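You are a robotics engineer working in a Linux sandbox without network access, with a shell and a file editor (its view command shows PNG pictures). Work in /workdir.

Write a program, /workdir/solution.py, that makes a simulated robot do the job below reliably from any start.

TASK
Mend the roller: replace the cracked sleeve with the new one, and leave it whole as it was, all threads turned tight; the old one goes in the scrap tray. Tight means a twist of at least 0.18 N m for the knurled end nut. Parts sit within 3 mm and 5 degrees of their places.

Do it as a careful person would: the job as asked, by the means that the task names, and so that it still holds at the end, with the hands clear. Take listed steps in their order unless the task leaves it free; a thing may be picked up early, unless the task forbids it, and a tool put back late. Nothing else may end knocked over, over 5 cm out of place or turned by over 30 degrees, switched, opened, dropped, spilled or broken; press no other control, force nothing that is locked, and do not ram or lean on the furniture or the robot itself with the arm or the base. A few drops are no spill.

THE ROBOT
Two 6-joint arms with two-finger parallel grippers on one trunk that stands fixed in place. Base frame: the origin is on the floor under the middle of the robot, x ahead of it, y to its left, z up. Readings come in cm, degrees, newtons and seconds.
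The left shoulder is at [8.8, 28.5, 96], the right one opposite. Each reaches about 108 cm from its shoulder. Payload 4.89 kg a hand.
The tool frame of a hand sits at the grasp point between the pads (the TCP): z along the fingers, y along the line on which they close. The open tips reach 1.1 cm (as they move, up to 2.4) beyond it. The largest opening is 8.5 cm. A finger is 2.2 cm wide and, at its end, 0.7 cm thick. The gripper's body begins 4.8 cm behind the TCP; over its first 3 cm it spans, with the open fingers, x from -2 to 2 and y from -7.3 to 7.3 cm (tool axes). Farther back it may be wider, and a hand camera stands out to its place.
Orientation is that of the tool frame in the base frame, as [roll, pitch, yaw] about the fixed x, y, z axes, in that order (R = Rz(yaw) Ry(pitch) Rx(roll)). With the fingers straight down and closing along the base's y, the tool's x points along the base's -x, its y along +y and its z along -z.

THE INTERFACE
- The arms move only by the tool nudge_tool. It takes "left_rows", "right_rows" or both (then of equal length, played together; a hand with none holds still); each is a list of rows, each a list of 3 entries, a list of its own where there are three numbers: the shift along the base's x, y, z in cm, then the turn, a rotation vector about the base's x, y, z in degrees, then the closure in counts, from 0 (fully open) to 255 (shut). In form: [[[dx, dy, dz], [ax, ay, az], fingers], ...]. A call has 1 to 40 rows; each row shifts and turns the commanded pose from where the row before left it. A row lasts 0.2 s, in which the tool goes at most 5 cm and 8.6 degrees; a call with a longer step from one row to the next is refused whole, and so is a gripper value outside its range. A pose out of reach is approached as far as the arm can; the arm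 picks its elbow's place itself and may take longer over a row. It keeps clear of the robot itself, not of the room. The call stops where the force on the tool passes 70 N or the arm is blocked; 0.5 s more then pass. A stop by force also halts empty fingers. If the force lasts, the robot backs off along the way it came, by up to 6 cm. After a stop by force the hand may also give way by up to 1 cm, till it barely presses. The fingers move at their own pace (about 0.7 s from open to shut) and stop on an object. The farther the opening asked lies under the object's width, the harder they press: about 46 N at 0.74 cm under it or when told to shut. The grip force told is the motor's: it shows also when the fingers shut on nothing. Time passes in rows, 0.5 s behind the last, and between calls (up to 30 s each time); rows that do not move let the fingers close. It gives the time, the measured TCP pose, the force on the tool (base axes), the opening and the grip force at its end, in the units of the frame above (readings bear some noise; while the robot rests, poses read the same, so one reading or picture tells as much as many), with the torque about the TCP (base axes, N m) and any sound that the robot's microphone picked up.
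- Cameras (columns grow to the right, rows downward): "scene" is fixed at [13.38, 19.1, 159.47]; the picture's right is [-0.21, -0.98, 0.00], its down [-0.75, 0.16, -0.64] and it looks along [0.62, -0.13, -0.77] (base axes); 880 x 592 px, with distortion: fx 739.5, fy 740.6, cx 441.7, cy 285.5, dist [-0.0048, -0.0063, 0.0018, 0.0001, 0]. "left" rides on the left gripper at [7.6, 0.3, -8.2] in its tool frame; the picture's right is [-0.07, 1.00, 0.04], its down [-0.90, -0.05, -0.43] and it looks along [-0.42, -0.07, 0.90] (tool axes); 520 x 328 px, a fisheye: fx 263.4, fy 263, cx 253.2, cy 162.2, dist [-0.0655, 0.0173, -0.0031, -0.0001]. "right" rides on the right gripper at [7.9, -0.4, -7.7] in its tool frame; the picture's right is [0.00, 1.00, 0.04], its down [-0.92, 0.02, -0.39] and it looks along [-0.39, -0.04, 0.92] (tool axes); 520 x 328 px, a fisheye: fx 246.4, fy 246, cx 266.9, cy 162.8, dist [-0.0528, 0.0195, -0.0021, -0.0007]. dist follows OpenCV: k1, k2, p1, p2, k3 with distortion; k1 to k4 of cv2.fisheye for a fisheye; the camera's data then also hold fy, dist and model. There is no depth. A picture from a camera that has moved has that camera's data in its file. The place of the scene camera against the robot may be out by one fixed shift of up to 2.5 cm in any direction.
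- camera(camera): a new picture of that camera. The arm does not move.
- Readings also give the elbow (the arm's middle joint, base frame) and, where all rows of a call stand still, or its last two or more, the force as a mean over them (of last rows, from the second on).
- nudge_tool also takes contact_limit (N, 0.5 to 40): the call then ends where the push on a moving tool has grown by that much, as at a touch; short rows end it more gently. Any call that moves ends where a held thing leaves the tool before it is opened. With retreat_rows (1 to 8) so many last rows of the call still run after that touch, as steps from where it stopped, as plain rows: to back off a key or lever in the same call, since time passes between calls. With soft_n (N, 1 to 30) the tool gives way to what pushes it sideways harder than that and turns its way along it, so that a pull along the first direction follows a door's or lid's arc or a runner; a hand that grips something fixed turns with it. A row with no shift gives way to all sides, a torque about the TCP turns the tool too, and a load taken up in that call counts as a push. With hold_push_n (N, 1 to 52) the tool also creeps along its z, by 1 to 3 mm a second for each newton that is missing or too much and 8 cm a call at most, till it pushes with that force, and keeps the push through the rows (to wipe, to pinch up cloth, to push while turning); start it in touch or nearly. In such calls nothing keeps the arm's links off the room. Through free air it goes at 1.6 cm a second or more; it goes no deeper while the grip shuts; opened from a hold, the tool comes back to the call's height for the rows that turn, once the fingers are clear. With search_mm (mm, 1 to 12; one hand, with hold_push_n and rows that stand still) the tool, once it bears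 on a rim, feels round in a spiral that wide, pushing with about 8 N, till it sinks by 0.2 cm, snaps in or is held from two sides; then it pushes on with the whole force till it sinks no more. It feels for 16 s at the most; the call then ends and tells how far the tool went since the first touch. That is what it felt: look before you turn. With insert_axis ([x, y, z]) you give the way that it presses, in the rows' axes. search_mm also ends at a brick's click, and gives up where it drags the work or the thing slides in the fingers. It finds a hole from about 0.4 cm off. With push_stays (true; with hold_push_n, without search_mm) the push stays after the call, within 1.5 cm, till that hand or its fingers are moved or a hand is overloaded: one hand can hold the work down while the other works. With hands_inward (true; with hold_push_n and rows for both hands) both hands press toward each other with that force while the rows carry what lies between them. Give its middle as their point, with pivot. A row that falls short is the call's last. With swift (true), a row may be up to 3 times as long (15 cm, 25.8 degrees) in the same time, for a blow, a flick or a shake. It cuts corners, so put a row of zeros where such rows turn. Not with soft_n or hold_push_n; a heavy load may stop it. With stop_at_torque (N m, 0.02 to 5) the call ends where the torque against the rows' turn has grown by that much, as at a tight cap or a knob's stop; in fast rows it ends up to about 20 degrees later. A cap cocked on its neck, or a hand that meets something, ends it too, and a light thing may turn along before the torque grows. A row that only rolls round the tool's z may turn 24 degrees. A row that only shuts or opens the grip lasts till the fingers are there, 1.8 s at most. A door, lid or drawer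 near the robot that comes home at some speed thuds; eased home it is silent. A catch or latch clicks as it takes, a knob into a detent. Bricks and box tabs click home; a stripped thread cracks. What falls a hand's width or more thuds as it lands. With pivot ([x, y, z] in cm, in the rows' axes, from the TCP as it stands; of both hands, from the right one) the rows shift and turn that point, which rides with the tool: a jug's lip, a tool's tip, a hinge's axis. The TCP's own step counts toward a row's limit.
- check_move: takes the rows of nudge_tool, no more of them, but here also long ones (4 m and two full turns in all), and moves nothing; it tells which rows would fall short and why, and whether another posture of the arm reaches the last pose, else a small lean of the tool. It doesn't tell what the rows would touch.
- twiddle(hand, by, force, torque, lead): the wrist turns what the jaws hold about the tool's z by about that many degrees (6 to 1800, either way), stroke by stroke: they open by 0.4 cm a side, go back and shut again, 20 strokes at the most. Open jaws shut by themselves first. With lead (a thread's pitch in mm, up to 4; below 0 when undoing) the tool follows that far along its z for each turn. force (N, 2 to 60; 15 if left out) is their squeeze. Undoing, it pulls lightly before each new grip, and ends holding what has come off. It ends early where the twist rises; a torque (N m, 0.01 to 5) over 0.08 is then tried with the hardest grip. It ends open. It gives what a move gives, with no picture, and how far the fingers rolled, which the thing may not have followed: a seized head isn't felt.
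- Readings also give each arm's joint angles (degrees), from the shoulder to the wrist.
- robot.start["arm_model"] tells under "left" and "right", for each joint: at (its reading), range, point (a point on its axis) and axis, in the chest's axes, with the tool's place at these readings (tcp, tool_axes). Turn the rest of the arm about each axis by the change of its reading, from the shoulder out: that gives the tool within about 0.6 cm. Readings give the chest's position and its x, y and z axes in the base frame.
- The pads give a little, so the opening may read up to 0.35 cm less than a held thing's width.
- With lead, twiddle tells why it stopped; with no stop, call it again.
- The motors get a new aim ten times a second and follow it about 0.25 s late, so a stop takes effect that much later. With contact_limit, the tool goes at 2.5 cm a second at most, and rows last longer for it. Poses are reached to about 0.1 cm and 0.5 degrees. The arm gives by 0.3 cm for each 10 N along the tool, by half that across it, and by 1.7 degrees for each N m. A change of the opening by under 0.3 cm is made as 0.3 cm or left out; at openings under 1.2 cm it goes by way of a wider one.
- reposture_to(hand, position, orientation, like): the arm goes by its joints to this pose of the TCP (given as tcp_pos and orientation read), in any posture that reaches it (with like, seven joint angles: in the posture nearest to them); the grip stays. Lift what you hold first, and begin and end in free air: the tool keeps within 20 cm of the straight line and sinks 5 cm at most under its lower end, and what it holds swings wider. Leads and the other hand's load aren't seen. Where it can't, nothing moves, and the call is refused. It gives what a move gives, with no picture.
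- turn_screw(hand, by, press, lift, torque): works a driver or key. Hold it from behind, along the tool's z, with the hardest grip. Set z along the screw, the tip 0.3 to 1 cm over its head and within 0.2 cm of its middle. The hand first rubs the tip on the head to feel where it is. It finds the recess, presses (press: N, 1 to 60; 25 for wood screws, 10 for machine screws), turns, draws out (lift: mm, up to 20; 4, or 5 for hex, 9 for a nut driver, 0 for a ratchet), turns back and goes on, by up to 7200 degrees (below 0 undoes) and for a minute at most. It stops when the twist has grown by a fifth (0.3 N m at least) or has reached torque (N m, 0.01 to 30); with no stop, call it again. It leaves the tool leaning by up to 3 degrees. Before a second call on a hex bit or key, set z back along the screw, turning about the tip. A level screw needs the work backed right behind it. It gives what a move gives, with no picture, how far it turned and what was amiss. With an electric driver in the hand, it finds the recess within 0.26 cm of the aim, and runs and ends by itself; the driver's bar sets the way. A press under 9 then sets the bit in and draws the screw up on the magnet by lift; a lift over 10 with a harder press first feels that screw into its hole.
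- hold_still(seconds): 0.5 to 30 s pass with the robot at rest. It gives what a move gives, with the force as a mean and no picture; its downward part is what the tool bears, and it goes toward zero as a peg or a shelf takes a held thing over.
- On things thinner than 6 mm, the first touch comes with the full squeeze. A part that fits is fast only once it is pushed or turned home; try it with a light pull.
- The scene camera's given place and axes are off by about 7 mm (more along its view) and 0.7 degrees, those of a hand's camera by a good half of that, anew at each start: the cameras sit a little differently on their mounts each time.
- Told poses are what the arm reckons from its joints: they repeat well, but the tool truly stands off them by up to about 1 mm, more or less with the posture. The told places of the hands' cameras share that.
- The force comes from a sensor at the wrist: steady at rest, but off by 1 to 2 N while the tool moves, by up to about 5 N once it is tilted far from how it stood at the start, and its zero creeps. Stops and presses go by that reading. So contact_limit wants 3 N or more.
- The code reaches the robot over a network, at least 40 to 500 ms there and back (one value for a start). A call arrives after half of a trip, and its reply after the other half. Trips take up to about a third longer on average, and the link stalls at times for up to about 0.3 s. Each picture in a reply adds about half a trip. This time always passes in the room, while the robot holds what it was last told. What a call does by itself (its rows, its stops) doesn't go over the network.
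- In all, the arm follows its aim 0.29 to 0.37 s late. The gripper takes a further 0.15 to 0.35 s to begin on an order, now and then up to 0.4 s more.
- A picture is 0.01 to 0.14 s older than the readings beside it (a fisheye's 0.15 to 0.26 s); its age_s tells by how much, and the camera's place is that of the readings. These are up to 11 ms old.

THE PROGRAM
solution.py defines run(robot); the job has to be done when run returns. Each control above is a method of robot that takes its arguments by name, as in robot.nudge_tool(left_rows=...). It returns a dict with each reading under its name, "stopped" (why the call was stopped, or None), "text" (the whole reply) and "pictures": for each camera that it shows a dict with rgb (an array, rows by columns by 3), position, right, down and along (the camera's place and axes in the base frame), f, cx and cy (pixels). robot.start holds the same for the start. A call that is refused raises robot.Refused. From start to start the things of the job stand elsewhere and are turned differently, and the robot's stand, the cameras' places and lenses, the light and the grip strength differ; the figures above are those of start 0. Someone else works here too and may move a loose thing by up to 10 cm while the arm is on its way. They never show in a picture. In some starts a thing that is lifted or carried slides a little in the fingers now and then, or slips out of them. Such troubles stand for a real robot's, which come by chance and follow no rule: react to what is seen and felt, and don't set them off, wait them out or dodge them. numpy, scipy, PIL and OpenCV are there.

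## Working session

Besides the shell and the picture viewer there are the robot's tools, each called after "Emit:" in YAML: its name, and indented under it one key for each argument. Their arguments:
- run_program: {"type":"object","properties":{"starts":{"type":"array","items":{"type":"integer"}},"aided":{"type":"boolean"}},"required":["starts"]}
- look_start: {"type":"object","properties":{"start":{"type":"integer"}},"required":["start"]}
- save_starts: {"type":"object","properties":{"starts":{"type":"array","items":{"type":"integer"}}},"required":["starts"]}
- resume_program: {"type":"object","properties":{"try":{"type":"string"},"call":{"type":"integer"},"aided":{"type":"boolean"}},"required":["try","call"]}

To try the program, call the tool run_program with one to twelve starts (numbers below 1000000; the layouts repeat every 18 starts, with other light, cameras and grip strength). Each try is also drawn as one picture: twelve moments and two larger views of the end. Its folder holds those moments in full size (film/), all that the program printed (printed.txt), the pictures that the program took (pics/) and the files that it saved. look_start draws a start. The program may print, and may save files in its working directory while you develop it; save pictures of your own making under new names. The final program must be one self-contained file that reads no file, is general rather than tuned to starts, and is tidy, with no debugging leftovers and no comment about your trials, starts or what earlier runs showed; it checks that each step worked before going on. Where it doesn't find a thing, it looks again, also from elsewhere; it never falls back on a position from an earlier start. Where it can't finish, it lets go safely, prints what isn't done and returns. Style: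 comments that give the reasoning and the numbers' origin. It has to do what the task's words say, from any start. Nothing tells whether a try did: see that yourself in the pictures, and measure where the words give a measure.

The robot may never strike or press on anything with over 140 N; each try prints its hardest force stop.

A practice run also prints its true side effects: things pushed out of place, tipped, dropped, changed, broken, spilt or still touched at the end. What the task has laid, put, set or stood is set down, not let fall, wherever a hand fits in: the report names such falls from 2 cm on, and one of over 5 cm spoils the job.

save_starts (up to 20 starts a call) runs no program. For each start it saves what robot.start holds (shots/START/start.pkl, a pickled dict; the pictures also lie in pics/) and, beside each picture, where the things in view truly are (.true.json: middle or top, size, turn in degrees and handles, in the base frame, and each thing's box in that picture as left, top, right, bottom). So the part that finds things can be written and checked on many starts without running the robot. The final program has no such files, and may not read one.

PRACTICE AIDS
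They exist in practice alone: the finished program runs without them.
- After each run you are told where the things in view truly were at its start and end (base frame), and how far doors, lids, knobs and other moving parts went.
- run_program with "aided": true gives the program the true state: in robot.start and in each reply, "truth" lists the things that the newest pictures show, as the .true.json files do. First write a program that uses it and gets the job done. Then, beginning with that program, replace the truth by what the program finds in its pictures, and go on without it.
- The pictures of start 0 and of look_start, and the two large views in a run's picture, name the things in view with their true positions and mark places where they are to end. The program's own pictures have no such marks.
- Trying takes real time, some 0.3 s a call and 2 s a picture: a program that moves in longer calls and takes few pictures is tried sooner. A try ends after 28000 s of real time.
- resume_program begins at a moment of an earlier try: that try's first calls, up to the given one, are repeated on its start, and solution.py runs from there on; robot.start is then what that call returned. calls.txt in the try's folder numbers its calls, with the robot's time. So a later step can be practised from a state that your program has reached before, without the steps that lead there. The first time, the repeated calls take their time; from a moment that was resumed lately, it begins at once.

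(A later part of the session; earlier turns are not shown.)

```bash
cd /workdir && cat src/35_calib.py src/40_outline.py src/45_room.py
```

```text
# --------------------------------------------------------------------------- a hand camera's mount


class Matches:
    """Spots that pairs of pictures from one hand camera have in common."""

    def __init__(self, pictures):
        self.pictures = pictures
        sift = cv2.SIFT_create(1200, contrastThreshold=0.012, enable_precise_upscale=True)
        found = []
        for picture in pictures:
            # 12 px of margin: the fingers' outline is itself off by the mount's error.
            mask = cv2.erode(picture.open_view.astype(np.uint8), np.ones((25, 25), np.uint8))
            keys, looks = sift.detectAndCompute(cv2.cvtColor(picture.rgb, cv2.COLOR_RGB2GRAY), mask)
            found.append((picture.bearings(np.array([k.pt for k in keys])), unit(np.sqrt(looks))))
        views, bearings = [], []
        for i, j in itertools.combinations(range(len(pictures)), 2):
            a, b = found[i][0] @ pictures[i].axes, found[j][0] @ pictures[j].axes
            baseline = pictures[j].position - pictures[i].position
            # Only spots whose rays nearly meet are compared; 1.2 cm and 0.03 rad cover the mount's error.
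            miss = abs(unit(np.cross(a, baseline)) @ b.T)
            distance = np.sqrt(np.maximum(2 - 2 * found[i][1] @ found[j][1].T, 0))
            distance[miss > 0.03 + min(1.2 / np.linalg.norm(baseline), 0.05)] = 2
            best, (first, second) = distance.argmin(1), np.partition(distance, 1, axis=1)[:, :2].T
            good = np.flatnonzero((first < np.minimum(0.8 * second, 0.5))
                                  & (distance.argmin(0)[best] == np.arange(len(a))))
            views += [(i, j)] * len(good)
            bearings.append(np.stack([found[i][0][good], found[j][0][best[good]]], 1))
        self.views, self.bearings = np.array(views), np.concatenate(bearings)

    def meet(self):
        """Where each pair of rays passes closest, by how many pixels they miss, and the sine between them."""
        origins = np.array([p.position for p in self.pictures])[self.views]
        rays = np.einsum("nki,nkij->nkj", self.bearings, np.array([p.axes for p in self.pictures])[self.views])
        baseline = origins[:, 1] - origins[:, 0]
        normal = np.cross(rays[:, 0], rays[:, 1])
        spans = np.cross(baseline[:, None], rays)
        miss = np.sum(normal * baseline, 1) / np.sqrt(np.sum(spans ** 2, (1, 2))) * self.pictures[0].focal[0]
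        depth = np.sum(spans[:, 1] * normal, 1) / np.sum(normal ** 2 + 1e-12, 1)
        return origins[:, 0] + depth[:, None] * rays[:, 0], miss, np.linalg.norm(normal, axis=1) * np.sign(depth)

    def remount(self, mount):
        for picture in self.pictures:
            picture.remount(mount)

    def misses(self, mount):
        """The rays' misses with this mount, and the mount against its stated spread (0.3 cm, 0.4 degrees)."""
        self.remount(mount)
        return np.r_[self.meet()[1], 0.1 * mount / MOUNT_SPREAD]

    def best_mount(self):
        mount = np.zeros(6)
        for tolerance in (3.0, 1.0, 0.4):
            mount = least_squares(self.misses, mount, loss="cauchy", f_scale=tolerance, x_scale=MOUNT_SPREAD).x
        self.remount(mount)
        return mount

    def cloud(self):
        """The well measured spots, in the base frame."""
        points, miss, sine = self.meet()
        return points[(abs(miss) < 0.7) & (sine > 0.12)]


MOUNT_SPREAD = np.array([0.3] * 3 + [np.radians(0.4)] * 3)


# --------------------------------------------------------------------------- the parts and their outlines

# Every part is a turned shape: (radius, height) corners in cm from its foot up, at the size at which the
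# roller stands 23 cm high. They are measured in close pictures; the size of a start is one fitted factor.
# A third entry marks a corner that shows as a line even where it is not the outline.
SLEEVE_PROFILE = [(0.55, 0, 1), (0.93, 0, 1), (2.4, 0, 1), (2.49, 0.12), (2.49, 7.88), (2.4, 8.0, 1),
                  (0.93, 8.0, 1), (0.55, 8.0, 1)]
PROFILES = {
    "socket": [(1.85, 0.6), (1.85, 3.6)],
    "shoulder": [(2.2, 6.1), (2.2, 6.5), (2.1, 6.6)],
    "shaft": [(0.5, 6.6), (0.5, 21.2), (0.4, 21.3), (0.4, 22.5), (0.32, 22.6)],
    "old sleeve": SLEEVE_PROFILE,
    "new sleeve": SLEEVE_PROFILE,
    "flange": [(0.55, 0, 1), (2.1, 0, 1), (2.16, 0.08), (2.17, 0.44), (2.14, 0.5, 1), (1.07, 0.5, 1), (1.1, 1.22),
               (1.02, 1.3, 1), (0.55, 1.3, 1)],
    "collar": [(0.57, 0, 1), (0.94, 0, 1), (1.0, 0.08), (1.0, 0.82), (0.94, 0.9, 1), (0.57, 0.9, 1)],
    "handle": [(0.56, 0, 1), (1.08, 0, 1), (1.27, 1.1), (1.32, 2.25), (1.27, 3.4), (1.08, 4.5, 1), (0.56, 4.5, 1)],
    "nut": [(0.45, 0, 1), (1.19, 0), (1.3, 0.12), (1.3, 1.4), (1.09, 1.7, 1)],
}
ONE_WAY_UP = ("flange", "nut")  # the other parts are alike at both ends
# The height of each part's foot over the table in the whole roller, and of the spindle's tip.
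SEATS = {"old sleeve": 6.6, "new sleeve": 6.6, "flange": 14.6, "collar": 15.9, "handle": 16.8, "nut": 21.3}
TIP_HEIGHT, ROLLER_HEIGHT = 22.6, 23.0


class Body(namedtuple("Body", "name centre axis size")):
    """A turned part in the room: its middle, the unit vector from its foot to its top, and the size factor."""

    @classmethod
    def standing(cls, name, foot, size):
        profile = PROFILES[name]
        return cls(name, foot + UP * size * (profile[0][1] + profile[-1][1]) / 2, UP, size)

    @property
    def profile(self):
        """(radius, height over the middle) of the corners, closed through the axis at both ends."""
        corners = np.array([corner[:2] for corner in PROFILES[self.name]])
        corners = np.array([(0, corners[0, 1]), *corners, (0, corners[-1, 1])])
        return self.size * (corners - (0, (corners[0, 1] + corners[-1, 1]) / 2))

    @property
    def radius(self):
        return self.profile[:, 0].max()

    @property
    def length(self):
        return 2 * self.profile[-1, 1]

    @property
    def lowest(self):
        return self.rings()[..., 2].min()

    @property
    def highest(self):
        return self.rings()[..., 2].max()

    def at(self, height):
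        """The point on the axis at a nominal height over the foot."""
        return self.centre + self.axis * (height * self.size - self.length / 2)

    def moved(self, shift, turn=(0, 0, 0)):
        return self._replace(centre=self.centre + shift, axis=Rotation.from_rotvec(turn).apply(self.axis))

    def rings(self):
        """The profile's corners swept round the axis: (corner, 24 places, xyz)."""
        first = unit(np.cross(self.axis, np.eye(3)[abs(self.axis).argmin()]))
        spokes = heading(np.arange(24) * 15.0)[:, :2] @ np.array([first, np.cross(self.axis, first)])
        return self.centre + self.profile[:, :1, None] * spokes + self.profile[:, 1:, None] * self.axis

    def surface(self):
        """Points on the surface, at most 1 cm apart along it."""
        rings = self.rings()
        return np.concatenate([np.linspace(a, b, 2 + int(np.linalg.norm(b[0] - a[0])))[1:, ::2].reshape(-1, 3)
                               for a, b in zip(rings, rings[1:])])

    def silhouette(self, picture):
        mask = np.zeros(picture.rgb.shape[:2], np.uint8)
        rings = picture.project(self.rings()).round().astype(np.int32)
        for a, b in zip(rings, rings[1:]):
            cv2.fillConvexPoly(mask, cv2.convexHull(np.concatenate([a, b])), 1)
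        return mask

    def hides(self, points, eye):
        """Which points lie behind this body, tried at 20 places where each sight line passes the body."""
        sight, start = unit(eye - points), points - self.centre
        across = sight - np.outer(sight @ self.axis, self.axis)
        sine = np.maximum(np.linalg.norm(across, axis=1), 1e-3)
        cosine = np.where(abs(sight @ self.axis) < 1e-3, 1e-3, sight @ self.axis)
        nearest, level = -np.sum(start * across, 1) / sine ** 2, -(start @ self.axis) / cosine
        enter = np.maximum(np.maximum(nearest - self.radius / sine, level - self.length / 2 / abs(cosine)), 0)
        leave = np.minimum(nearest + self.radius / sine, level + self.length / 2 / abs(cosine))
        probes = start + np.linspace(enter, np.maximum(leave, enter), 22)[1:-1, :, None] * sight
        height = probes @ self.axis
        radii, heights = self.profile.T
        inside = np.sqrt(np.maximum(np.sum(probes ** 2, -1) - height ** 2, 0)) < np.interp(height, heights, radii) - 0.03
        return inside.any(0) & (leave > enter + 0.05)

    def outline(self, eye, spacing):
        """Points, about `spacing` cm apart, and tangents of the lines that the body shows to an eye."""
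        eye_height = (eye - self.centre) @ self.axis
        front = eye - self.centre - eye_height * self.axis
        eye_radius, front = np.linalg.norm(front), unit(front)
        side = np.cross(self.axis, front)
        corners = self.profile
        edges = np.diff(corners, axis=0)
        normals = unit(edges[:, ::-1] * (1, -1))
        points, tangents = [], []

        def facing(k, angle):
            """The sine of the angle at which the eye sees the k-th face."""
            return (normals[k, 0] * (eye_radius * np.cos(angle) - corners[k, 0])
                    + normals[k, 1] * (eye_height - corners[k, 1])) / np.hypot(eye_radius, eye_height)

        for k, marked in enumerate(PROFILES[self.name], 1):
            radius, height = corners[k]
            angle = np.linspace(0, 2 * np.pi, max(12, int(2 * np.pi * radius / spacing)), endpoint=False)
            below, above = facing(k - 1, angle), facing(k, angle)
            border = (below * above < 0) & (normals[k - 1] @ edges[k] < 0)
            # Lines on an end face run together when it is seen at under 10 degrees.
            line = (len(marked) > 2) & ((below if height < 0 else above) > 0.17)
            angle = angle[border | line, None]
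            points.append(radius * (np.cos(angle) * front + np.sin(angle) * side) + height * self.axis)
            tangents.append(np.cos(angle) * side - np.sin(angle) * front)
            if normals[k, 0] > 0.3:  # a wall: its two limbs, where it turns away from the eye
                cosine = (radius - normals[k, 1] / normals[k, 0] * (eye_height - height)) / (eye_radius + 1e-9)
                count = round(np.linalg.norm(edges[k]) / spacing) if abs(cosine) < 1 else 0
                along = corners[k] + (np.arange(count)[:, None] + 0.5) / max(count, 1) * edges[k]
                for sign in (-1, 1):
                    frame = np.array([cosine * front + sign * np.sqrt(abs(1 - cosine ** 2)) * side, self.axis])
                    points.append(along @ frame)
                    tangents.append(np.tile(unit(edges[k]) @ frame, (count, 1)))
        return self.centre + np.concatenate(points), np.concatenate(tangents)


def visible_outline(picture, body, others=()):
    """The body's outline points that no body hides from the camera, and their unit normals in the picture."""
    spacing = 2.5 * np.linalg.norm(body.centre - picture.position) / picture.focal[0]  # a point every 2.5 px
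    points, tangents = body.outline(picture.position, spacing)
    shown = ~np.any([other.hides(points, picture.position) for other in (body, *others)], axis=0)
    points, tangents = points[shown], tangents[shown]
    along = unit(picture.project(points + 0.01 * tangents) - picture.project(points))
    return points, along[:, ::-1] * (1, -1)


def contrast(picture, pixels, normals):
    """The change of colour across a pixel's width along the normals."""
    a, b = sample(picture.smooth, pixels - normals / 2), sample(picture.smooth, pixels + normals / 2)
    return np.linalg.norm(a - b, axis=-1)


def find_edges(picture, pixels, normals, reach):
    """For each pixel the offset, within `reach` px along its normal, of the best edge, and a weight."""
    offsets = np.arange(-reach - 0.5, reach + 0.6, 0.5)
    strength = contrast(picture, pixels[:, None] + offsets[:, None] * normals[:, None], normals[:, None])
    before, here, after = strength[:, :-2], strength[:, 1:-1], strength[:, 2:]
    # Of two edges the nearer wins, unless the other is much stronger.
    rank = ((here >= before) & (here > after)) * np.sqrt(here) * np.exp(-0.7 * (offsets[1:-1] / reach) ** 2)
    best = (np.arange(len(pixels)), rank.argmax(1))
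    before, here, after = before[best], here[best], after[best]
    fine = 0.25 * (after - before) / np.maximum(2 * here - before - after, 1e-6)
    return offsets[1:-1][best[1]] + np.clip(fine, -0.25, 0.25), ramp(here, 4, 14) * (rank[best] > 0)


def carried(points, old, new):
    """Points on a body, after it has moved, turned or changed its size."""
    turn = np.cross(old.axis, new.axis)
    offsets = (points - old.centre) * (new.size / old.size)
    swing = np.cross(turn, offsets)
    return new.centre + offsets + swing + np.cross(turn, swing) / (1 + old.axis @ new.axis)


Fit = namedtuple("Fit", "values bodies support")


def fit_outlines(pictures, build, spread, others=(), reaches=(5, 3, 2), start=None, extra=None):
    """Fit the numbers from which build() makes bodies, so that their outlines lie on the pictures' edges.

    `spread` is how far each number may plausibly be from 0, and `extra` gives more residuals. The support
    is the share of the outline that has an edge within a pixel of it.
    """
    spread = np.array(spread, float)
    values = np.zeros(len(spread)) if start is None else np.array(start, float)
    support = 0.0
    for reach in reaches:
        bodies, sights = build(values), []
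        for picture, (k, body) in itertools.product(pictures, enumerate(bodies)):
            points, normals = visible_outline(picture, body, [*bodies[:k], *bodies[k + 1:], *others])
            shown = picture.shows(picture.project(points))
            if shown.any():
                points, normals = points[shown], normals[shown]
                pixels = picture.project(points)
                offsets, weights = find_edges(picture, pixels, normals, reach)
                sights.append((picture, k, points, normals, pixels + offsets[:, None] * normals, weights))
        if sum(len(sight[2]) for sight in sights) < 15:
            return Fit(values, bodies, 0.0)
        weights = np.concatenate([sight[-1] for sight in sights])

        def gaps(trial):
            now = build(trial)
            return np.concatenate([np.sum((picture.project(carried(points, bodies[k], now[k])) - edges) * normals, 1)
                                   for picture, k, points, normals, edges, _ in sights]
                                  + ([extra(trial)] if extra else []))

        # One linear model a round is enough; the reweighting (Cauchy) drops edges of other things.
        steps = np.diag(spread * 1e-3)
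        ahead = np.array([gaps(values + step) for step in steps])
        gap = left = gaps(values)
        slope = (ahead - gap).T / 1e-3
        trust = np.r_[weights, np.ones(len(gap) - len(weights))]
        for tolerance in reach * np.array([0.8, 0.5, 0.35, 0.25, 0.25]):
            weighted = slope.T * (trust / (1 + (left / tolerance) ** 2))
            change = np.linalg.solve(weighted @ slope + np.eye(len(values)), -weighted @ gap - values / spread)
            left = gap + slope @ change
        values = values + change * spread
        support = float(np.mean(weights * (abs(left[:len(weights)]) < 1)))
    return Fit(values, build(values), support)


def roller_bodies(foot, size, stack):
    """The stand's socket, the spindle and the parts named in `stack`, each in its seat."""
    return [Body.standing(name, foot + UP * size * SEATS.get(name, 0), size)
            for name in ("socket", "shoulder", "shaft", *stack)]


# --------------------------------------------------------------------------- the table and what stands on it

MAP_RADIUS, MAP_STEP = 45.0, 0.3
PLATE_HEIGHT, TRAY_FLOOR = 0.5, 0.4


def view_past(picture, bodies):
    """1 where a pixel is hidden neither by the hand nor by the bodies."""
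    mask = picture.open_view.copy()
    for body in bodies:
        mask[cv2.dilate(body.silhouette(picture), np.ones((7, 7), np.uint8)) > 0] = 0
    return mask


def table_view(picture, grid, bodies):
    """The picture laid onto a level grid (10 brighter, so that ratios stay calm in the dark), and where it shows."""
    pixels = picture.project(grid)
    return sample(picture.smooth, pixels) + 10, sample(view_past(picture, bodies), pixels) > 0.99


def bare_table(pictures, foot, bodies):
    """Grid points of bare table, each with its distance to the nearest thing and to the table's edge."""
    grid = level_grid(foot, MAP_RADIUS, MAP_STEP)
    distance = np.linalg.norm(grid - foot, axis=-1)
    ring = (distance > 7.5) & (distance < 11)  # just outside the stand's 9 cm plate there is table
    votes, seen = np.zeros(distance.shape), np.zeros(distance.shape)
    for picture in pictures:
        colour, shown = table_view(picture, grid, bodies)
        if (shown & ring).sum() > 100:
            ratio = np.log(colour / np.median(colour[shown & ring], 0))
            votes += shown & (np.ptp(ratio, axis=-1) < 0.09) & (abs(ratio.mean(-1)) < 0.4)
            seen += shown
    bare = ndimage.binary_opening((seen >= 2) & (votes >= 0.6 * seen), iterations=3)
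    labels, _ = ndimage.label(bare)
    bare = labels == np.bincount(labels[ring & bare], minlength=2)[1:].argmax() + 1
    if not bare.any():
        raise Trouble("no bare table is seen round the stand")
    top = cv2.fillConvexPoly(np.zeros(bare.shape, np.uint8), cv2.convexHull(np.argwhere(bare)[:, ::-1]), 1)
    every_cm = np.zeros(bare.shape, bool)
    every_cm[::4, ::4] = bare[::4, ::4]
    return (grid[every_cm], *(ndimage.distance_transform_edt(m)[every_cm] * MAP_STEP for m in (bare, top)))


def standing_things(cloud, foot, bodies):
    """Points that outline whatever else rises from the table near the roller, above all the leaflet."""
    height, distance = cloud[:, 2] - foot[2], np.linalg.norm((cloud - foot)[:, :2], axis=1)
    keep = (height > 1.2) & (height < 50) & (distance < 65)
    for body in bodies:
        keep &= np.linalg.norm((cloud - body.centre)[:, :2], axis=1) > 7
    cloud = cloud[keep]
    if len(cloud) < 20:
        return np.zeros((0, 3))
    # False matches lie alone; true spots are found again by several pairs of pictures.
    cloud = cloud[cKDTree(cloud).query(cloud, 5)[0][:, -1] < 2.0]
    # The leaflet has spots only where it is printed, so its whole board (up to 45 by 30 cm) is filled in
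    # on the steep plane with the most spots. Width that was not seen may lie at either end.
    high = cloud[cloud[:, 2] > foot[2] + 3.5]
    if len(high) < 20:
        return cloud
    trios = high[np.random.default_rng(0).integers(len(high), size=(600, 3))]
    normals = unit(np.cross(trios[:, 1] - trios[:, 0], trios[:, 2] - trios[:, 0]))
    on_plane = abs(normals @ high.T - np.sum(normals * trios[:, 0], 1, keepdims=True)) < 0.7
    board = high[on_plane[np.argmax(on_plane.sum(1) * (abs(abs(normals[:, 2]) - 0.45) < 0.3))]]
    middle = board.mean(0)
    normal = np.linalg.svd(board - middle, full_matrices=False)[2][2]
    along = unit(np.cross(UP, normal))
    slope = np.cross(normal, along)
    ends = np.percentile((board - middle) @ along, (0.5, 99.5))
    ends += np.clip(42 - np.ptp(ends), 3, 12) * np.array([-1, 1])
    rises = (np.linspace(0, 30, 21) + foot[2] - middle[2]) / slope[2]
    filled = middle + np.linspace(*ends, 31)[:, None, None] * along + rises[:, None] * slope
    return np.concatenate([cloud, filled.reshape(-1, 3)])


def find_tray(pictures, near, radius):
    """The middle of the red tray on the table and the points of its rim, or None."""
    middle, score = spot(pictures, TRAY_PATTERN, near, radius, 1.2)
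    if score < 0.3:
        return None
    # Half way up its 3 cm wall, the near foot and the far rim stand out equally far in any view.
    grid = level_grid(middle + 1.5 * UP, 13, MAP_STEP)
    red, seen = np.zeros(grid.shape[:2]), np.zeros(grid.shape[:2])
    for picture in pictures:
        pixels = picture.project(grid)
        red += sample(picture.colours["red"], pixels) * picture.shows(pixels)
        seen += picture.shows(pixels)
    labels, count = ndimage.label(ndimage.binary_opening(red > 0.55 * np.maximum(seen, 1)))
    if not count:
        return None
    points = grid[labels == np.bincount(labels.ravel())[1:].argmax() + 1]
    corners = np.c_[cv2.boxPoints(cv2.minAreaRect(points[:, :2].astype(np.float32))), np.full(4, near[2] + 3)]
    rim = np.linspace(corners, np.roll(corners, 1, 0), 12, endpoint=False).reshape(-1, 3)
    return at_height(corners.mean(0), near[2]), rim


def tray_in_place(picture, middle, rim, bodies):
    """Whether the picture shows red just inside the tray's rim all round, as far as it shows it at all."""
    pixels = picture.project(middle + (rim - middle) * (0.7, 0.7, 0.5))
    shown = sample(view_past(picture, bodies), pixels) > 0.99
    return shown.sum() < 8 or sample(picture.colours["red"], pixels)[shown].mean() > 0.7


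def changed_places(before, gone, after, bodies, part):
    """Places where `part`, which stands at the map's middle, may have appeared: the plainest first.

    The pictures before and after are from the same poses. `gone` is a body that only the first show.
    """
    height = (part.radius + part.length / 2) / 2  # between its middle standing and lying
    grid = level_grid(part.at(0) + height * UP, MAP_RADIUS, MAP_STEP)
    changes = []
    for first, second in zip(before, after):
        (old, old_shown), (new, shown) = table_view(first, grid, [gone]), table_view(second, grid, bodies)
        new = new * np.median(old[shown] / new[shown], 0)
        old[~old_shown] = np.median(old[shown & (np.linalg.norm(grid - part.centre, axis=-1) < 20)], 0)
        # A colour that was there within a cell's width is no change: edges do not repeat exactly.
        excess = np.maximum(new / ndimage.maximum_filter(old, (3, 3, 1)), ndimage.minimum_filter(old, (3, 3, 1)) / new)
        change = ramp(excess.max(-1), 1.08, 1.3) * (0.3 + 0.7 * sample(part_colour(second, part.name), second.project(grid)))
        changes.append(np.where(shown, ndimage.gaussian_filter(change * shown, 0.6 * part.radius / MAP_STEP), np.nan))
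    seen = np.isfinite(changes).sum(0)
    score = np.exp(np.nansum(np.log(np.array(changes) + 0.01), 0) / np.maximum(seen, 1)) * np.minimum(seen, 2) / 2
    peaks = (score == ndimage.maximum_filter(score, round(4 / MAP_STEP))) & (score > 0.04)
    return list(grid[peaks][np.argsort(-score[peaks])] - height * UP)
```

```bash
cd /workdir && cat src/47_measure.py src/50_hand.py
```

```text
# --------------------------------------------------------------------------- measuring parts

PART_COLOURS = {"old sleeve": "wood", "new sleeve": "blue", "handle": "wood", "collar": "brass", "nut": "black",
                "flange": "grey"}
LEAST_SUPPORT = 0.5  # a part that is there has edges on 60 to 95 % of its outline


def part_colour(picture, name):
    return picture.colours[PART_COLOURS[name]]


def colour_share(pictures, body):
    """How much of what the pictures show of the body has the part's colour."""
    shares = np.concatenate([part_colour(p, body.name)[body.silhouette(p) * p.open_view > 0] for p in pictures])
    return shares.sum() / max(len(shares), 1)


def best_shift(pictures, body, shifts, others=()):
    """Of the shifts the one that puts most of the body's outline on edges: its score and the shifted body."""
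    shifts = np.reshape(shifts, (-1, 3))
    score = np.zeros(len(shifts))
    for picture in pictures:
        points, normals = visible_outline(picture, body, others)
        stride = 1 + len(points) * len(shifts) // 500000
        points, normals = points[::stride], normals[::stride]
        drift = picture.project(body.centre + shifts) - picture.project(body.centre)
        columns, rows = (np.clip(drift[:, k, None] + picture.project(points)[:, k] + 0.5, 0, size - 1).astype(np.int32)
                         for k, size in enumerate(picture.rgb.shape[1::-1]))
        score += stride * picture.edges[rows, columns, np.round(azimuth(normals) / 15).astype(int) % 12].sum(1)
    return score.max(), body.moved(shifts[score.argmax()])


def find_again(picture, body, others):
    """A part that should lie as known and within 1.2 cm of its known place; None if it does not."""
    _, near = best_shift([picture], body, level_grid(np.zeros(3), 1.2, 0.05), others)  # 0.05 cm is a pixel
    fit = fit_outlines([picture], lambda v: [near.moved(v)], (0.3, 0.3, 0.004), others, (3, 2, 2))
    return fit.bodies[0] if fit.support > LEAST_SUPPORT else None


def recognise(pictures, standing, others):
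    """A part as it rests within 2.5 cm of the body `standing`: upright, upside down or on its side; or None."""
    one_way = standing.name in ONE_WAY_UP
    guesses = [standing._replace(axis=axis) for axis in (UP, -UP)[:1 + one_way]]
    guesses += [standing._replace(centre=standing.at(0) + 0.95 * standing.radius * UP, axis=axis)
                for axis in heading(np.arange(30) * (12.0 if one_way else 6.0))]
    # It may be on the table, or on the stand's plate or the tray's floor.
    shifts = [level_grid(UP * floor, 2.5, 0.1) for floor in (0, PLATE_HEIGHT / 2, PLATE_HEIGHT)]
    ranked = sorted((best_shift(pictures, guess, shifts, others) for guess in guesses), key=lambda found: -found[0])
    fits = [fit_outlines(pictures, lambda v, near=near: [near.moved(v[:3], v[3:])],
                         (0.3, 0.3, 0.05, 0.02, 0.02, 0.1), others, (3, 3, 2, 2)) for _, near in ranked[:6]]
    fit = max(fits, key=lambda found: best_shift(pictures, found.bodies[0], np.zeros(3), others)[0])
    body = fit.bodies[0]
    if fit.support < LEAST_SUPPORT or colour_share(pictures, body) < 0.2:
        return None
    return body._replace(axis=UP * np.sign(body.axis[2])) if abs(body.axis[2]) > 0.995 else body


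def measure_roller(picture, bodies, others=()):
    """The spindle and its parts as they stand now: it has play in its socket, and each part has some on it."""
    pivot = bodies[0].at(0)

    def build(v):
        turn = np.array([v[2], v[3], 0])
        moved = [b.moved(np.r_[v[:2], 0] + np.cross(turn, b.centre - pivot), turn) for b in bodies[1:]]
        return moved[:2] + [b.moved(np.r_[v[4 + 2 * k:6 + 2 * k], 0]) for k, b in enumerate(moved[2:])]

    spread = [0.02] * 2 + [0.002] * 2 + [0.01] * 2 * (len(bodies) - 3)
    return fit_outlines([picture], build, spread, others, (4, 2, 2)).bodies


def find_on_spindle(picture, roller, seated):
    """The part as it sits on top of the roller's other bodies, up to 1 cm over its seat; None if it is not there."""
    *below, body = measure_roller(picture, [*roller, seated])
    _, near = best_shift([picture], body, np.arange(-0.2, 1.0, 0.05)[:, None] * UP, below)
    fit = fit_outlines([picture], lambda v: [near.moved(v)], (0.004, 0.004, 0.1), below, (3, 2, 2))
    return fit.bodies[0] if fit.support > LEAST_SUPPORT and colour_share([picture], fit.bodies[0]) > 0.2 else None


def measure_held(picture, body):
    """A held part as it sits in the fingers now. Flat pads let it slide down in their plane and swing about y."""
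    tcp, axes, opening = picture.tool
    closing = axes[:, 1]
    frame = np.array([np.cross(closing, UP), closing, UP])
    lever = body.axis * (body.axis @ (body.centre - tcp - axes[:, 2] * (tip_reach(opening) - 0.8)))
    slides = np.arange(-0.3, min(body.length, 3.0), 0.04)[:, None] * -UP

    def best(swings, swing_spread):
        found = [best_shift([picture], body.moved(np.cross(turn, lever), turn), slides)
                 for turn in np.radians(swings)[:, None] * closing]
        _, near = max(found, key=lambda trial: trial[0])
        return fit_outlines([picture], lambda v: [near.moved(v[:3] @ frame, v[3] * closing)],
                            (0.02, 0.02, 0.1, swing_spread), (), (3, 2, 2))

    straight, swung = best([0], 1e-4), best(range(-24, 25, 3), 0.02)
    if swung.support > max(straight.support + 0.2, LEAST_SUPPORT):
        return swung.bodies[0]
    # One view tells the height to 0.2 cm; within that, the grip itself has placed the part better.
    slid = abs(straight.bodies[0].centre[2] - body.centre[2]) > 0.2 and straight.support > 0.35
    return straight.bodies[0] if slid else body


# --------------------------------------------------------------------------- moving a hand

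TOUCH = 4.0  # N: the least contact limit that stays clear of the sensor's error of 1 to 2 N
SPARE_OPENING = 1.8  # cm by which the fingers stand wider than a part that they go over


class Trouble(Exception):
    """A step did not work; the message says what was seen or felt."""


def between(a, b, step, turn_step):
    """Evenly spaced poses after a up to b, as arrays (points, azimuths, leans)."""
    turn = np.hypot(b.az - a.az, b.lean - a.lean)
    count = int(max(1, np.ceil(np.linalg.norm(b.point - a.point) / step), np.ceil(turn / turn_step)))
    t = np.arange(1, count + 1) / count
    return a.point + t[:, None] * (b.point - a.point), a.az + t * (b.az - a.az), a.lean + t * (b.lean - a.lean)


class Hand:
    """One arm with its gripper and camera. It keeps the commanded pose, from which all rows count."""

    def __init__(self, robot, side):
        self.robot, self.side = robot, side
        self.shape = ArmShape(robot.start, side)
        self.reply = robot.start
        self.mount = np.zeros(6)
        self.calibrated = False
        self.closure = self.counts(self.opening)
        self.held = None  # the held part, as a Body in the tool frame
        self.pose = Pose(self.point, 0.0, 0.0)
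        self.adopt_measured()

    @staticmethod
    def counts(opening):
        return int(np.clip(round(255 * (1 - opening / FULL_OPENING)), 0, 255))

    def reading(self, name):
        return np.array(self.reply[f"{self.side}_{name}"], float)

    @property
    def point(self):
        return self.reading("tcp_pos")

    @property
    def axes(self):
        return Rotation.from_euler("xyz", self.reading("orientation"), degrees=True).as_matrix()

    @property
    def opening(self):
        return float(self.reading("gripper_width"))

    @property
    def gripping(self):
        # The motor's force also shows when the fingers are shut on nothing; no part is under 0.8 cm thick.
        return self.reading("grasp_force") > 2 and self.opening > 0.4

    def plane(self, point, az=0.0, lean=0.0):
        """The azimuth of the arm's plane, where the wrist's roll is in the middle of its range."""
        return float(self.shape.solve(point, np.float64(az), np.float64(lean))["plane"])

    def adopt_measured(self):
        """Count from the measured pose, after a call that has moved the commanded one by itself."""
        self.commanded_axes = axes = self.axes
        az = azimuth(axes[:, 1]) - 90
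        lean = np.degrees(np.arctan2(axes[:, 2] @ heading(az), -axes[2, 2]))
        plane = self.plane(self.point, az, lean)
        self.pose = Pose(self.point, plane + wrap(az - plane), lean)

    def call(self, control, **arguments):
        try:
            self.reply = {**self.reply, **control(**arguments)}
        except self.robot.Refused as refusal:
            raise Trouble(f"the robot refused a call: {refusal}") from refusal
        return self.reply["stopped"] or ""

    def play(self, rows, **options):
        return self.call(self.robot.nudge_tool, **{f"{self.side}_rows": rows}, **options)

    def move(self, *targets, step=4.0, turn_step=8.0, **options):
        """Go through the poses in straight legs, by so many cm and degrees a row. Returns why it stopped early."""
        legs = [between(a, b, step, turn_step) for a, b in zip((self.pose, *targets), targets)]
        path = [Pose(*row) for leg in legs for row in zip(*leg)]
        for first in range(0, len(path), 40):
            poses = [self.pose, *path[first:first + 40]]
            axes = [self.commanded_axes, *(tool_axes(p.az, p.lean) for p in poses[1:])]
            rows = [[(b.point - a.point).tolist(),
                     Rotation.from_matrix(after @ before.T).as_rotvec(degrees=True).tolist(), self.closure]
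                    for a, b, before, after in zip(poses, poses[1:], axes, axes[1:])]
            stopped = self.play(rows, **options)
            self.pose, self.commanded_axes = poses[-1], axes[-1]
            if "row's line" in stopped and len(targets) == 1 and poses[0][1:] == poses[-1][1:]:
                line = unit(poses[-1].point - poses[0].point)
                self.pose = shifted(poses[0], line * (line @ (self.point - poses[0].point)))
            elif stopped or np.linalg.norm(self.point - self.pose.point) > 0.6:
                self.adopt_measured()
            if self.held and ("left the tool" in stopped or not self.gripping):
                name, self.held = self.held.name, None
                raise Trouble(f"the {name} left the fingers")
            if stopped:
                return stopped
        return ""

    def rise(self, z):
        """Go straight up to the height z, or as near it as the arm reaches."""
        heights = np.linspace(self.pose.point[2], max(z, self.pose.point[2]), 20)
        poses = [self.pose._replace(point=at_height(self.pose.point, height)) for height in heights]
        self.move([poses[0], *(pose for pose in poses if self.shape.solve(*pose)["spare"] > 0)][-1], step=1.5)

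    def lower(self, z, speed=1.0):
        """Go straight down to the height z at `speed` cm/s, or until a touch. True if it touched."""
        return bool(self.move(self.pose._replace(point=at_height(self.pose.point, z)),
                              step=0.2 * speed, contact_limit=TOUCH))

    def set_opening(self, opening):
        self.closure, self.held = self.counts(opening), None
        self.play([[[0, 0, 0], [0, 0, 0], self.closure]])

    def grasp(self, body, width, firm=False):
        """Close the fingers on a part, and check by the opening that it is this part.

        Only turning needs the firm grip. Else they aim just under the part's width, so that a part
        that slips is not shot out by fingers that snap shut.
        """
        self.set_opening(0 if firm else 0.93 * width - 0.42)
        # The pads give by up to 0.35 cm, and the parts are out of round by 5 %.
        if not self.gripping or not 0.94 * width - 0.4 < self.opening < width + 0.3:
            raise Trouble(f"the fingers close to {self.opening:.1f} cm where the {body.name} is {width:.1f} cm wide")
        self.note_held(body.moved(self.axes[:, 1] * (self.axes[:, 1] @ (self.point - body.centre))))

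    def let_go(self, spare=SPARE_OPENING):
        self.set_opening(self.opening + spare)

    def note_held(self, body):
        self.held = body._replace(centre=(body.centre - self.point) @ self.axes, axis=body.axis @ self.axes)

    @property
    def load(self):
        """The held part where it is now."""
        return self.held._replace(centre=self.point + self.axes @ self.held.centre, axis=self.axes @ self.held.axis)

    def twiddle(self, **arguments):
        stopped = self.call(self.robot.twiddle, hand=self.side, **arguments)
        self.adopt_measured()
        self.closure = 255 if self.gripping else self.counts(self.opening)
        return stopped

    def look(self):
        time.sleep(0.25)  # a picture is up to 0.26 s old, and the arm has to be at rest in it
        self.call(self.robot.camera, camera=self.side)
        picture = Picture(self.reply["pictures"][self.side], (self.point, self.axes, self.opening))
        picture.remount(self.mount)
        return picture
```

```bash
cd /workdir && cat src/60_bench.py
```

```text
# --------------------------------------------------------------------------- planning

# For an upright part: how high over its foot the fingers' lowest corner goes, and its width there.
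# The corner stays just above whatever is under the part; the flange is taken by its hub.
GRIPS = {"nut": (0.2, 2.6), "handle": (0.6, 2.55), "collar": (0.15, 2.0), "flange": (0.63, 2.2),
         "old sleeve": (4.7, 5.0), "new sleeve": (4.7, 5.0)}
# From the palm to the fingertips there are 7.2 cm, but the spindle stands 7.5 cm out of the flange's disc
# and 8 cm out of the sleeve. With these leans it passes beside the gripper's body.
SPINDLE_LEANS = {"nut": 0.0, "handle": 0.0, "collar": 0.0, "flange": 25.0, "old sleeve": 45.0, "new sleeve": 45.0}
ANY_ROLL = np.arange(-165.0, 166.0, 15.0)
LEAST_CLEARANCE = 0.3

# A way to take a part: with which hand, the part in its tool frame, its pose, and the width between the pads.
Grip = namedtuple("Grip", "hand held pose width")


def upright_grip(body, lean):
    """The part in the tool frame when it is gripped standing, with its axis through the pads' low corner."""
    low, width = np.array(GRIPS[body.name]) * body.size
    x = FINGER_HALF_WIDTH * np.clip(lean / 40, -1, 1)
    axis = UP @ tool_axes(0.0, lean)
    crossing = low + (FINGER_HALF_WIDTH - abs(x)) * abs(axis[0])
    return body._replace(centre=np.array([x, 0, tip_reach(width)]) + (body.length / 2 - crossing) * axis, axis=axis)


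def fallen_grip(body, az, lean):
    """The part in the tool frame when it is gripped as it lies, as deep as the table lets, and its width there."""
    axes = tool_axes(az, lean)
    if body.name not in ONE_WAY_UP and body.axis @ axes[:, 2] > 0:
        body = body._replace(axis=-body.axis)
    # Where along its axis the part is taken (its widest place), and how far the tips should reach past that.
    height, depth = {"flange": (0.25, 0.45), "collar": (0.45, 0.45), "nut": (0.8, 0.6), "handle": (2.25, 1.0)}.get(
        body.name, (6.0, 1.4))
    by_ends = abs(body.axis @ axes[:, 1]) > 0.7
    spot_on_axis, width = (body.centre, body.length) if by_ends else (body.at(height), 2 * body.radius)
    x, sine, cosine = 0.25 * np.clip(lean / 30, -1, 1), abs(np.sin(np.radians(lean))), np.cos(np.radians(lean))
    room = spot_on_axis[2] - body.lowest - 0.15
    depth = min(depth, (room - (FINGER_HALF_WIDTH - abs(x)) * sine) / cosine)
    centre = np.array([x, 0, tip_reach(width) - depth]) + (body.centre - spot_on_axis) @ axes
    return body._replace(centre=centre, axis=body.axis @ axes), width


def upright_lean(held):
    """The lean at which a held part stands upright."""
    return np.degrees(np.arctan2(-held.axis[0], -held.axis[2]))


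def righting_lean(held, lean):
    """The lean at which to put down a part that was taken at `lean`, so that it ends upright or nearer to that."""
    turn = wrap(upright_lean(held) - lean)
    if abs(turn) < 135:
        return lean + turn
    # Near the table the hand has some 110 degrees of lean. That lays an upside-down nut on its side,
    # and takes the flange far enough past its edge to settle on its disc.
    return lean - np.copysign(110 if held.name == "flange" else 90, lean)


def pose_with(held, centre, az, lean):
    """The pose that has the held part's middle at `centre`."""
    return Pose(centre - tool_axes(az, lean) @ held.centre, az, lean)


def hang(held, lean):
    """How far the lowest point of a held part, or of the fingers, is under the part's middle."""
    up = UP @ tool_axes(0.0, lean)
    corner = tip_reach(np.ptp(held.rings()[..., 1])) * up[2] - FINGER_HALF_WIDTH * abs(up[0])
    return held.centre @ up - min((held.rings() @ up).min(), corner)


class Bench:
    """What is known of the table, and which poses and paths keep an arm clear of it."""

    def __init__(self, foot, size):
        self.foot, self.size = foot, size  # the spindle's axis on the table top, and the roller's size factor
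        self.stack = ["old sleeve", "flange", "collar", "handle", "nut"]
        self.loose = {}  # name: Body, for the parts that are off the spindle and not in a hand
        self.fixed = self.tray_rim = np.zeros((0, 3))
        self.tray = self.table = None

    @property
    def roller(self):
        return roller_bodies(self.foot, self.size, self.stack)

    @property
    def tip_z(self):
        return self.foot[2] + TIP_HEIGHT * self.size

    def seated(self, name):
        return Body.standing(name, self.foot + UP * self.size * SEATS[name], self.size)

    def bodies(self, but=None):
        return [*self.roller, *(body for body in self.loose.values() if body.name != but)]

    def avoid(self, place):
        """Park nothing within 6 cm of a place any more."""
        keep = np.linalg.norm((self.table[0] - place)[:, :2], axis=1) > 6
        self.table = tuple(column[keep] for column in self.table)

    def depth_in_tray(self, body):
        """How far the part's middle is inside the tray's rim; below 0 outside."""
        return cv2.pointPolygonTest(self.tray_rim[:, :2].astype(np.float32), tuple(map(float, body.centre[:2])), True)

    def clearance(self, hand, points, az, lean, opening, at=None, held=None):
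        """For arrays of poses, the least distance of the arm and its load to anything; -100 out of reach.

        `at` names what the fingers work on and so may be near: "roller" or a loose part.
        """
        centres, radii, posture = hand.shape.spheres(points, az, lean, opening)
        over_plate = np.linalg.norm((centres - self.foot)[..., :2], axis=-1) < 7
        over_table = (centres[..., 2] - self.foot[2] - PLATE_HEIGHT * over_plate - radii)[:, 4:].min(1)
        if held:
            heights = np.linspace(-0.35, 0.35, 3)[:, None] * held.length
            local = np.einsum("nij,kj->nki", posture["axes"], held.centre + heights * held.axis)
            centres = np.concatenate([centres, points[:, None] + local], 1)
            radii = np.r_[radii, [held.radius + 0.3] * 3]
        things = np.concatenate([self.fixed, self.tray_rim, *(b.surface() for b in self.loose.values() if b.name != at)])
        gaps = cKDTree(np.concatenate([b.surface() for b in self.roller])).query(centres, distance_upper_bound=10)[0]
        if at == "roller":
            gaps[:, :9] = np.inf
        if len(things):
            gaps = np.minimum(gaps, cKDTree(things).query(centres, distance_upper_bound=10)[0])
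        reached = (posture["spare"] > 0) & (abs(posture["roll"]) < 171)  # the last joint ends at 175 degrees
        return np.where(reached, np.minimum((gaps - radii).min(1), over_table + 0.2).clip(max=4.0), -100.0)

    def best_pose(self, hand, held, centres, lean, rise, at, azimuths=None, costs=0.0, next_lean=None, placing=False):
        """The clearest pose that has the part `held` at one of `centres`, free for `rise` cm above; or None.

        With next_lean, the hand must also fit there with that lean, to take the part again.
        """
        centres = np.atleast_2d(centres)
        planes = np.array([hand.plane(centre) for centre in centres])[:, None]
        rolls = ANY_ROLL + 0 * planes if azimuths is None else wrap(np.array(azimuths) - planes)
        az = (planes + rolls).ravel()
        points = np.repeat(centres, rolls.shape[1], 0) - tool_axes(az, lean + 0 * az) @ held.centre
        trials = [(up, lean) for up in np.linspace(0, rise, 2 + int(rise / 6))]
        if next_lean is not None:
            trials += [(1, next_lean), (6, next_lean)]
        opening = min(np.ptp(held.rings()[..., 1]) + SPARE_OPENING, FULL_OPENING)
        gaps = np.min([self.clearance(hand, points + up * UP, az, angle + 0 * az, opening, at, held if placing else None)
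                       for up, angle in trials], 0)
        posture = hand.shape.solve(points, az, lean + 0 * az)
        score = (np.minimum(gaps, 2.5) + np.minimum(posture["spare"], 4) / 4 - abs(posture["roll"]) / 120
                 - np.repeat(costs + np.zeros(len(centres)), rolls.shape[1]))
        best = np.argmax(np.where(gaps >= LEAST_CLEARANCE, score, -np.inf))
        if gaps[best] < LEAST_CLEARANCE:
            return None
        return Pose(points[best], posture["plane"][best] + wrap(az[best] - posture["plane"][best]), lean)

    def spindle_pose(self, hand, held):
        """A pose with the held part in its seat, from which it can go straight up and off; or None."""
        seat = self.seated(held.name)
        return self.best_pose(hand, held, seat.centre, upright_lean(held), self.tip_z + 3.5 - seat.lowest, "roller")

    def tray_pose(self, hand, held, lean):
        """A pose with the held part on the tray's floor, at its middle if that is free and in reach; or None."""
        offsets = np.array([np.zeros(3), *heading(np.arange(0, 360, 60.0)), *2 * heading(np.arange(0, 360, 45.0))])
        centres = self.tray + offsets + UP * (TRAY_FLOOR + hang(held, lean))
        return self.best_pose(hand, held, centres, lean, 7, held.name, None, np.linalg.norm(offsets, axis=1), placing=True)

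    def grips(self, hand, body, lean, by_ends=False):
        """The clear ways to take a loose part with this lean: across its axis, or by its two ends."""
        if body.axis[2] > 0.99:
            options = [(upright_grip(body, lean), GRIPS[body.name][1] * body.size, None)]
        elif body.axis[2] < -0.99:
            options = [(*fallen_grip(body, 0.0, lean), None)]
        else:
            options = [(*fallen_grip(body, az, lean), [az]) for az in azimuth(body.axis) + 90 * by_ends + np.array([0, 180])]
        poses = [self.best_pose(hand, held, body.centre, lean, 5, body.name, azimuths) for held, _, azimuths in options]
        return [Grip(hand, held, pose, width) for (held, width, _), pose in zip(options, poses) if pose]

    def parking_spots(self, hand, name):
        """Free places on the table where this hand can take a part from above, with their costs."""
        points, to_things, to_edge = self.table
        distance = np.linalg.norm(points - self.foot, axis=1)
        others = np.concatenate([self.tray_rim, *(b.surface() for b in self.loose.values() if b.name != name)])
        free = (to_things > 3.5) & (to_edge > 6) & (distance < 32) & (cKDTree(others[:, :2]).query(points[:, :2])[0] > 6)
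        # Near the roller, but far from the edge: a part that falls bounces and rolls.
        points, costs = points[free], (0.06 * distance - 0.08 * np.minimum(to_edge, 22))[free]
        planes = hand.shape.solve(points, 0 * costs, 0 * costs)["plane"]
        fits = np.min([self.clearance(hand, points + 2.5 * UP + shift, planes, 0 * costs, 5.0, name)
                       for shift in (0, 2 * heading(planes), 12 * UP)], 0) > 1.5
        order = np.flatnonzero(fits)[np.argsort(costs[fits])]
        order = np.r_[order[:60:4], order[60::16]]
        return points[order], costs[order]

    def view_poses(self, hand, body):
        """Up to three clear poses from which the camera sees a place closely, as far apart as can be."""
        az, lean, away = (grid.ravel() for grid in np.meshgrid(hand.plane(body.centre) + ANY_ROLL, (15.0, 0, 35, -25, -50), (0, 5)))
        axes = tool_axes(az, lean)
        eyes = body.centre - (15 + body.length / 2 + away)[:, None] * (axes @ unit(CAMERA_AIM))
        points = eyes - axes @ CAMERA_PLACE
        points[:, 2] = np.maximum(points[:, 2], body.highest + 4.5)
        eyes = points + axes @ CAMERA_PLACE
        usable = self.clearance(hand, points, az, lean, FULL_OPENING) > 1.5
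        for k in np.flatnonzero(usable):
            usable[k] = not any(other.hides(body.centre[None], eyes[k])[0] for other in self.roller)
        planes = hand.shape.solve(points, az, lean)["plane"]
        apart, poses = np.full(len(az), 16.0), []
        for _ in range(min(3, usable.sum())):
            k = np.argmax(np.where(usable, apart - abs(lean - 15) / 8 - away / 2 - abs(az - planes) / 200, -np.inf))
            poses.append(Pose(points[k], planes[k] + wrap(az[k] - planes[k]), lean[k]))
            apart = np.minimum(apart, np.linalg.norm(eyes - eyes[k], axis=1))
        return sorted(poses, key=lambda pose: pose.az)

    def route(self, hand, goal):
        """Poses that lead to the goal: straight if that is clear, else over the lowest level that is."""
        start = hand.pose

        def gaps(*poses):
            legs = [between(a, b, 1.0, 5.0) for a, b in zip((poses[0], *poses), poses)]
            return self.clearance(hand, *(np.concatenate(c) for c in zip(*legs)), opening, None, hand.held)

        def raised(pose, z):
            """The pose as near under the height z as it can go straight up."""
            clear = gaps(pose, pose._replace(point=at_height(pose.point, max(z, pose.point[2]))))
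            steps = np.argmax(np.r_[clear < min(clear[0] - 0.2, 1.5), True]) - 1
            return shifted(pose, UP * max(z - pose.point[2], 0) * steps / (len(clear) - 1))

        def routes():
            yield [goal]
            top = max(start.point[2], goal.point[2])
            for z in [top, *(z for z in self.foot[2] + np.array([11, 16, 24, 30, 35, 41]) if z > top)]:
                a, b = raised(start, z), raised(goal, z)
                yield [a, b, goal]
                # Half way the hand may point straight down and be nearer the shoulder, where it turns freely.
                middle = at_height((a.point + b.point) / 2, z)
                inward = unit((hand.shape.base - middle) * (1, 1, 0))
                yield from ([a, Pose(middle + pull * inward, (a.az + b.az) / 2, 0.0), b, goal] for pull in (0, 12, 24))
            # Failing these, detours are drawn at random: up from each end, aside, and upright in between.
            chance = np.random.default_rng(0)
            for _ in range(150):
                a, b = (raised(pose, pose.point[2] + chance.uniform(0, 30)) for pose in (start, goal))
                z = self.foot[2] + chance.uniform(12, 42)
                c, d = (pose._replace(point=at_height(pose.point + inward * chance.uniform(0, 20) + chance.normal(0, 5, 3), z),
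                                      lean=pose.lean * chance.integers(2)) for pose in (a, b))
                yield [a, c, d, b, goal]

        opening = max(hand.opening, FULL_OPENING * (1 - hand.closure / 255))
        wanted = max(min(1.5, gaps(start)[0] - 0.2, gaps(goal)[0] - 0.2), -1.5)
        best, best_gap = None, min(wanted, LEAST_CLEARANCE)
        for poses in routes():
            gap = gaps(start, *poses).min()
            if gap >= wanted:
                return poses
            if gap > best_gap:
                best, best_gap = poses, gap
        if best is None:
            raise Trouble(f"the {hand.side} arm has no clear path to {goal.point.round(1)}")
        return best
```

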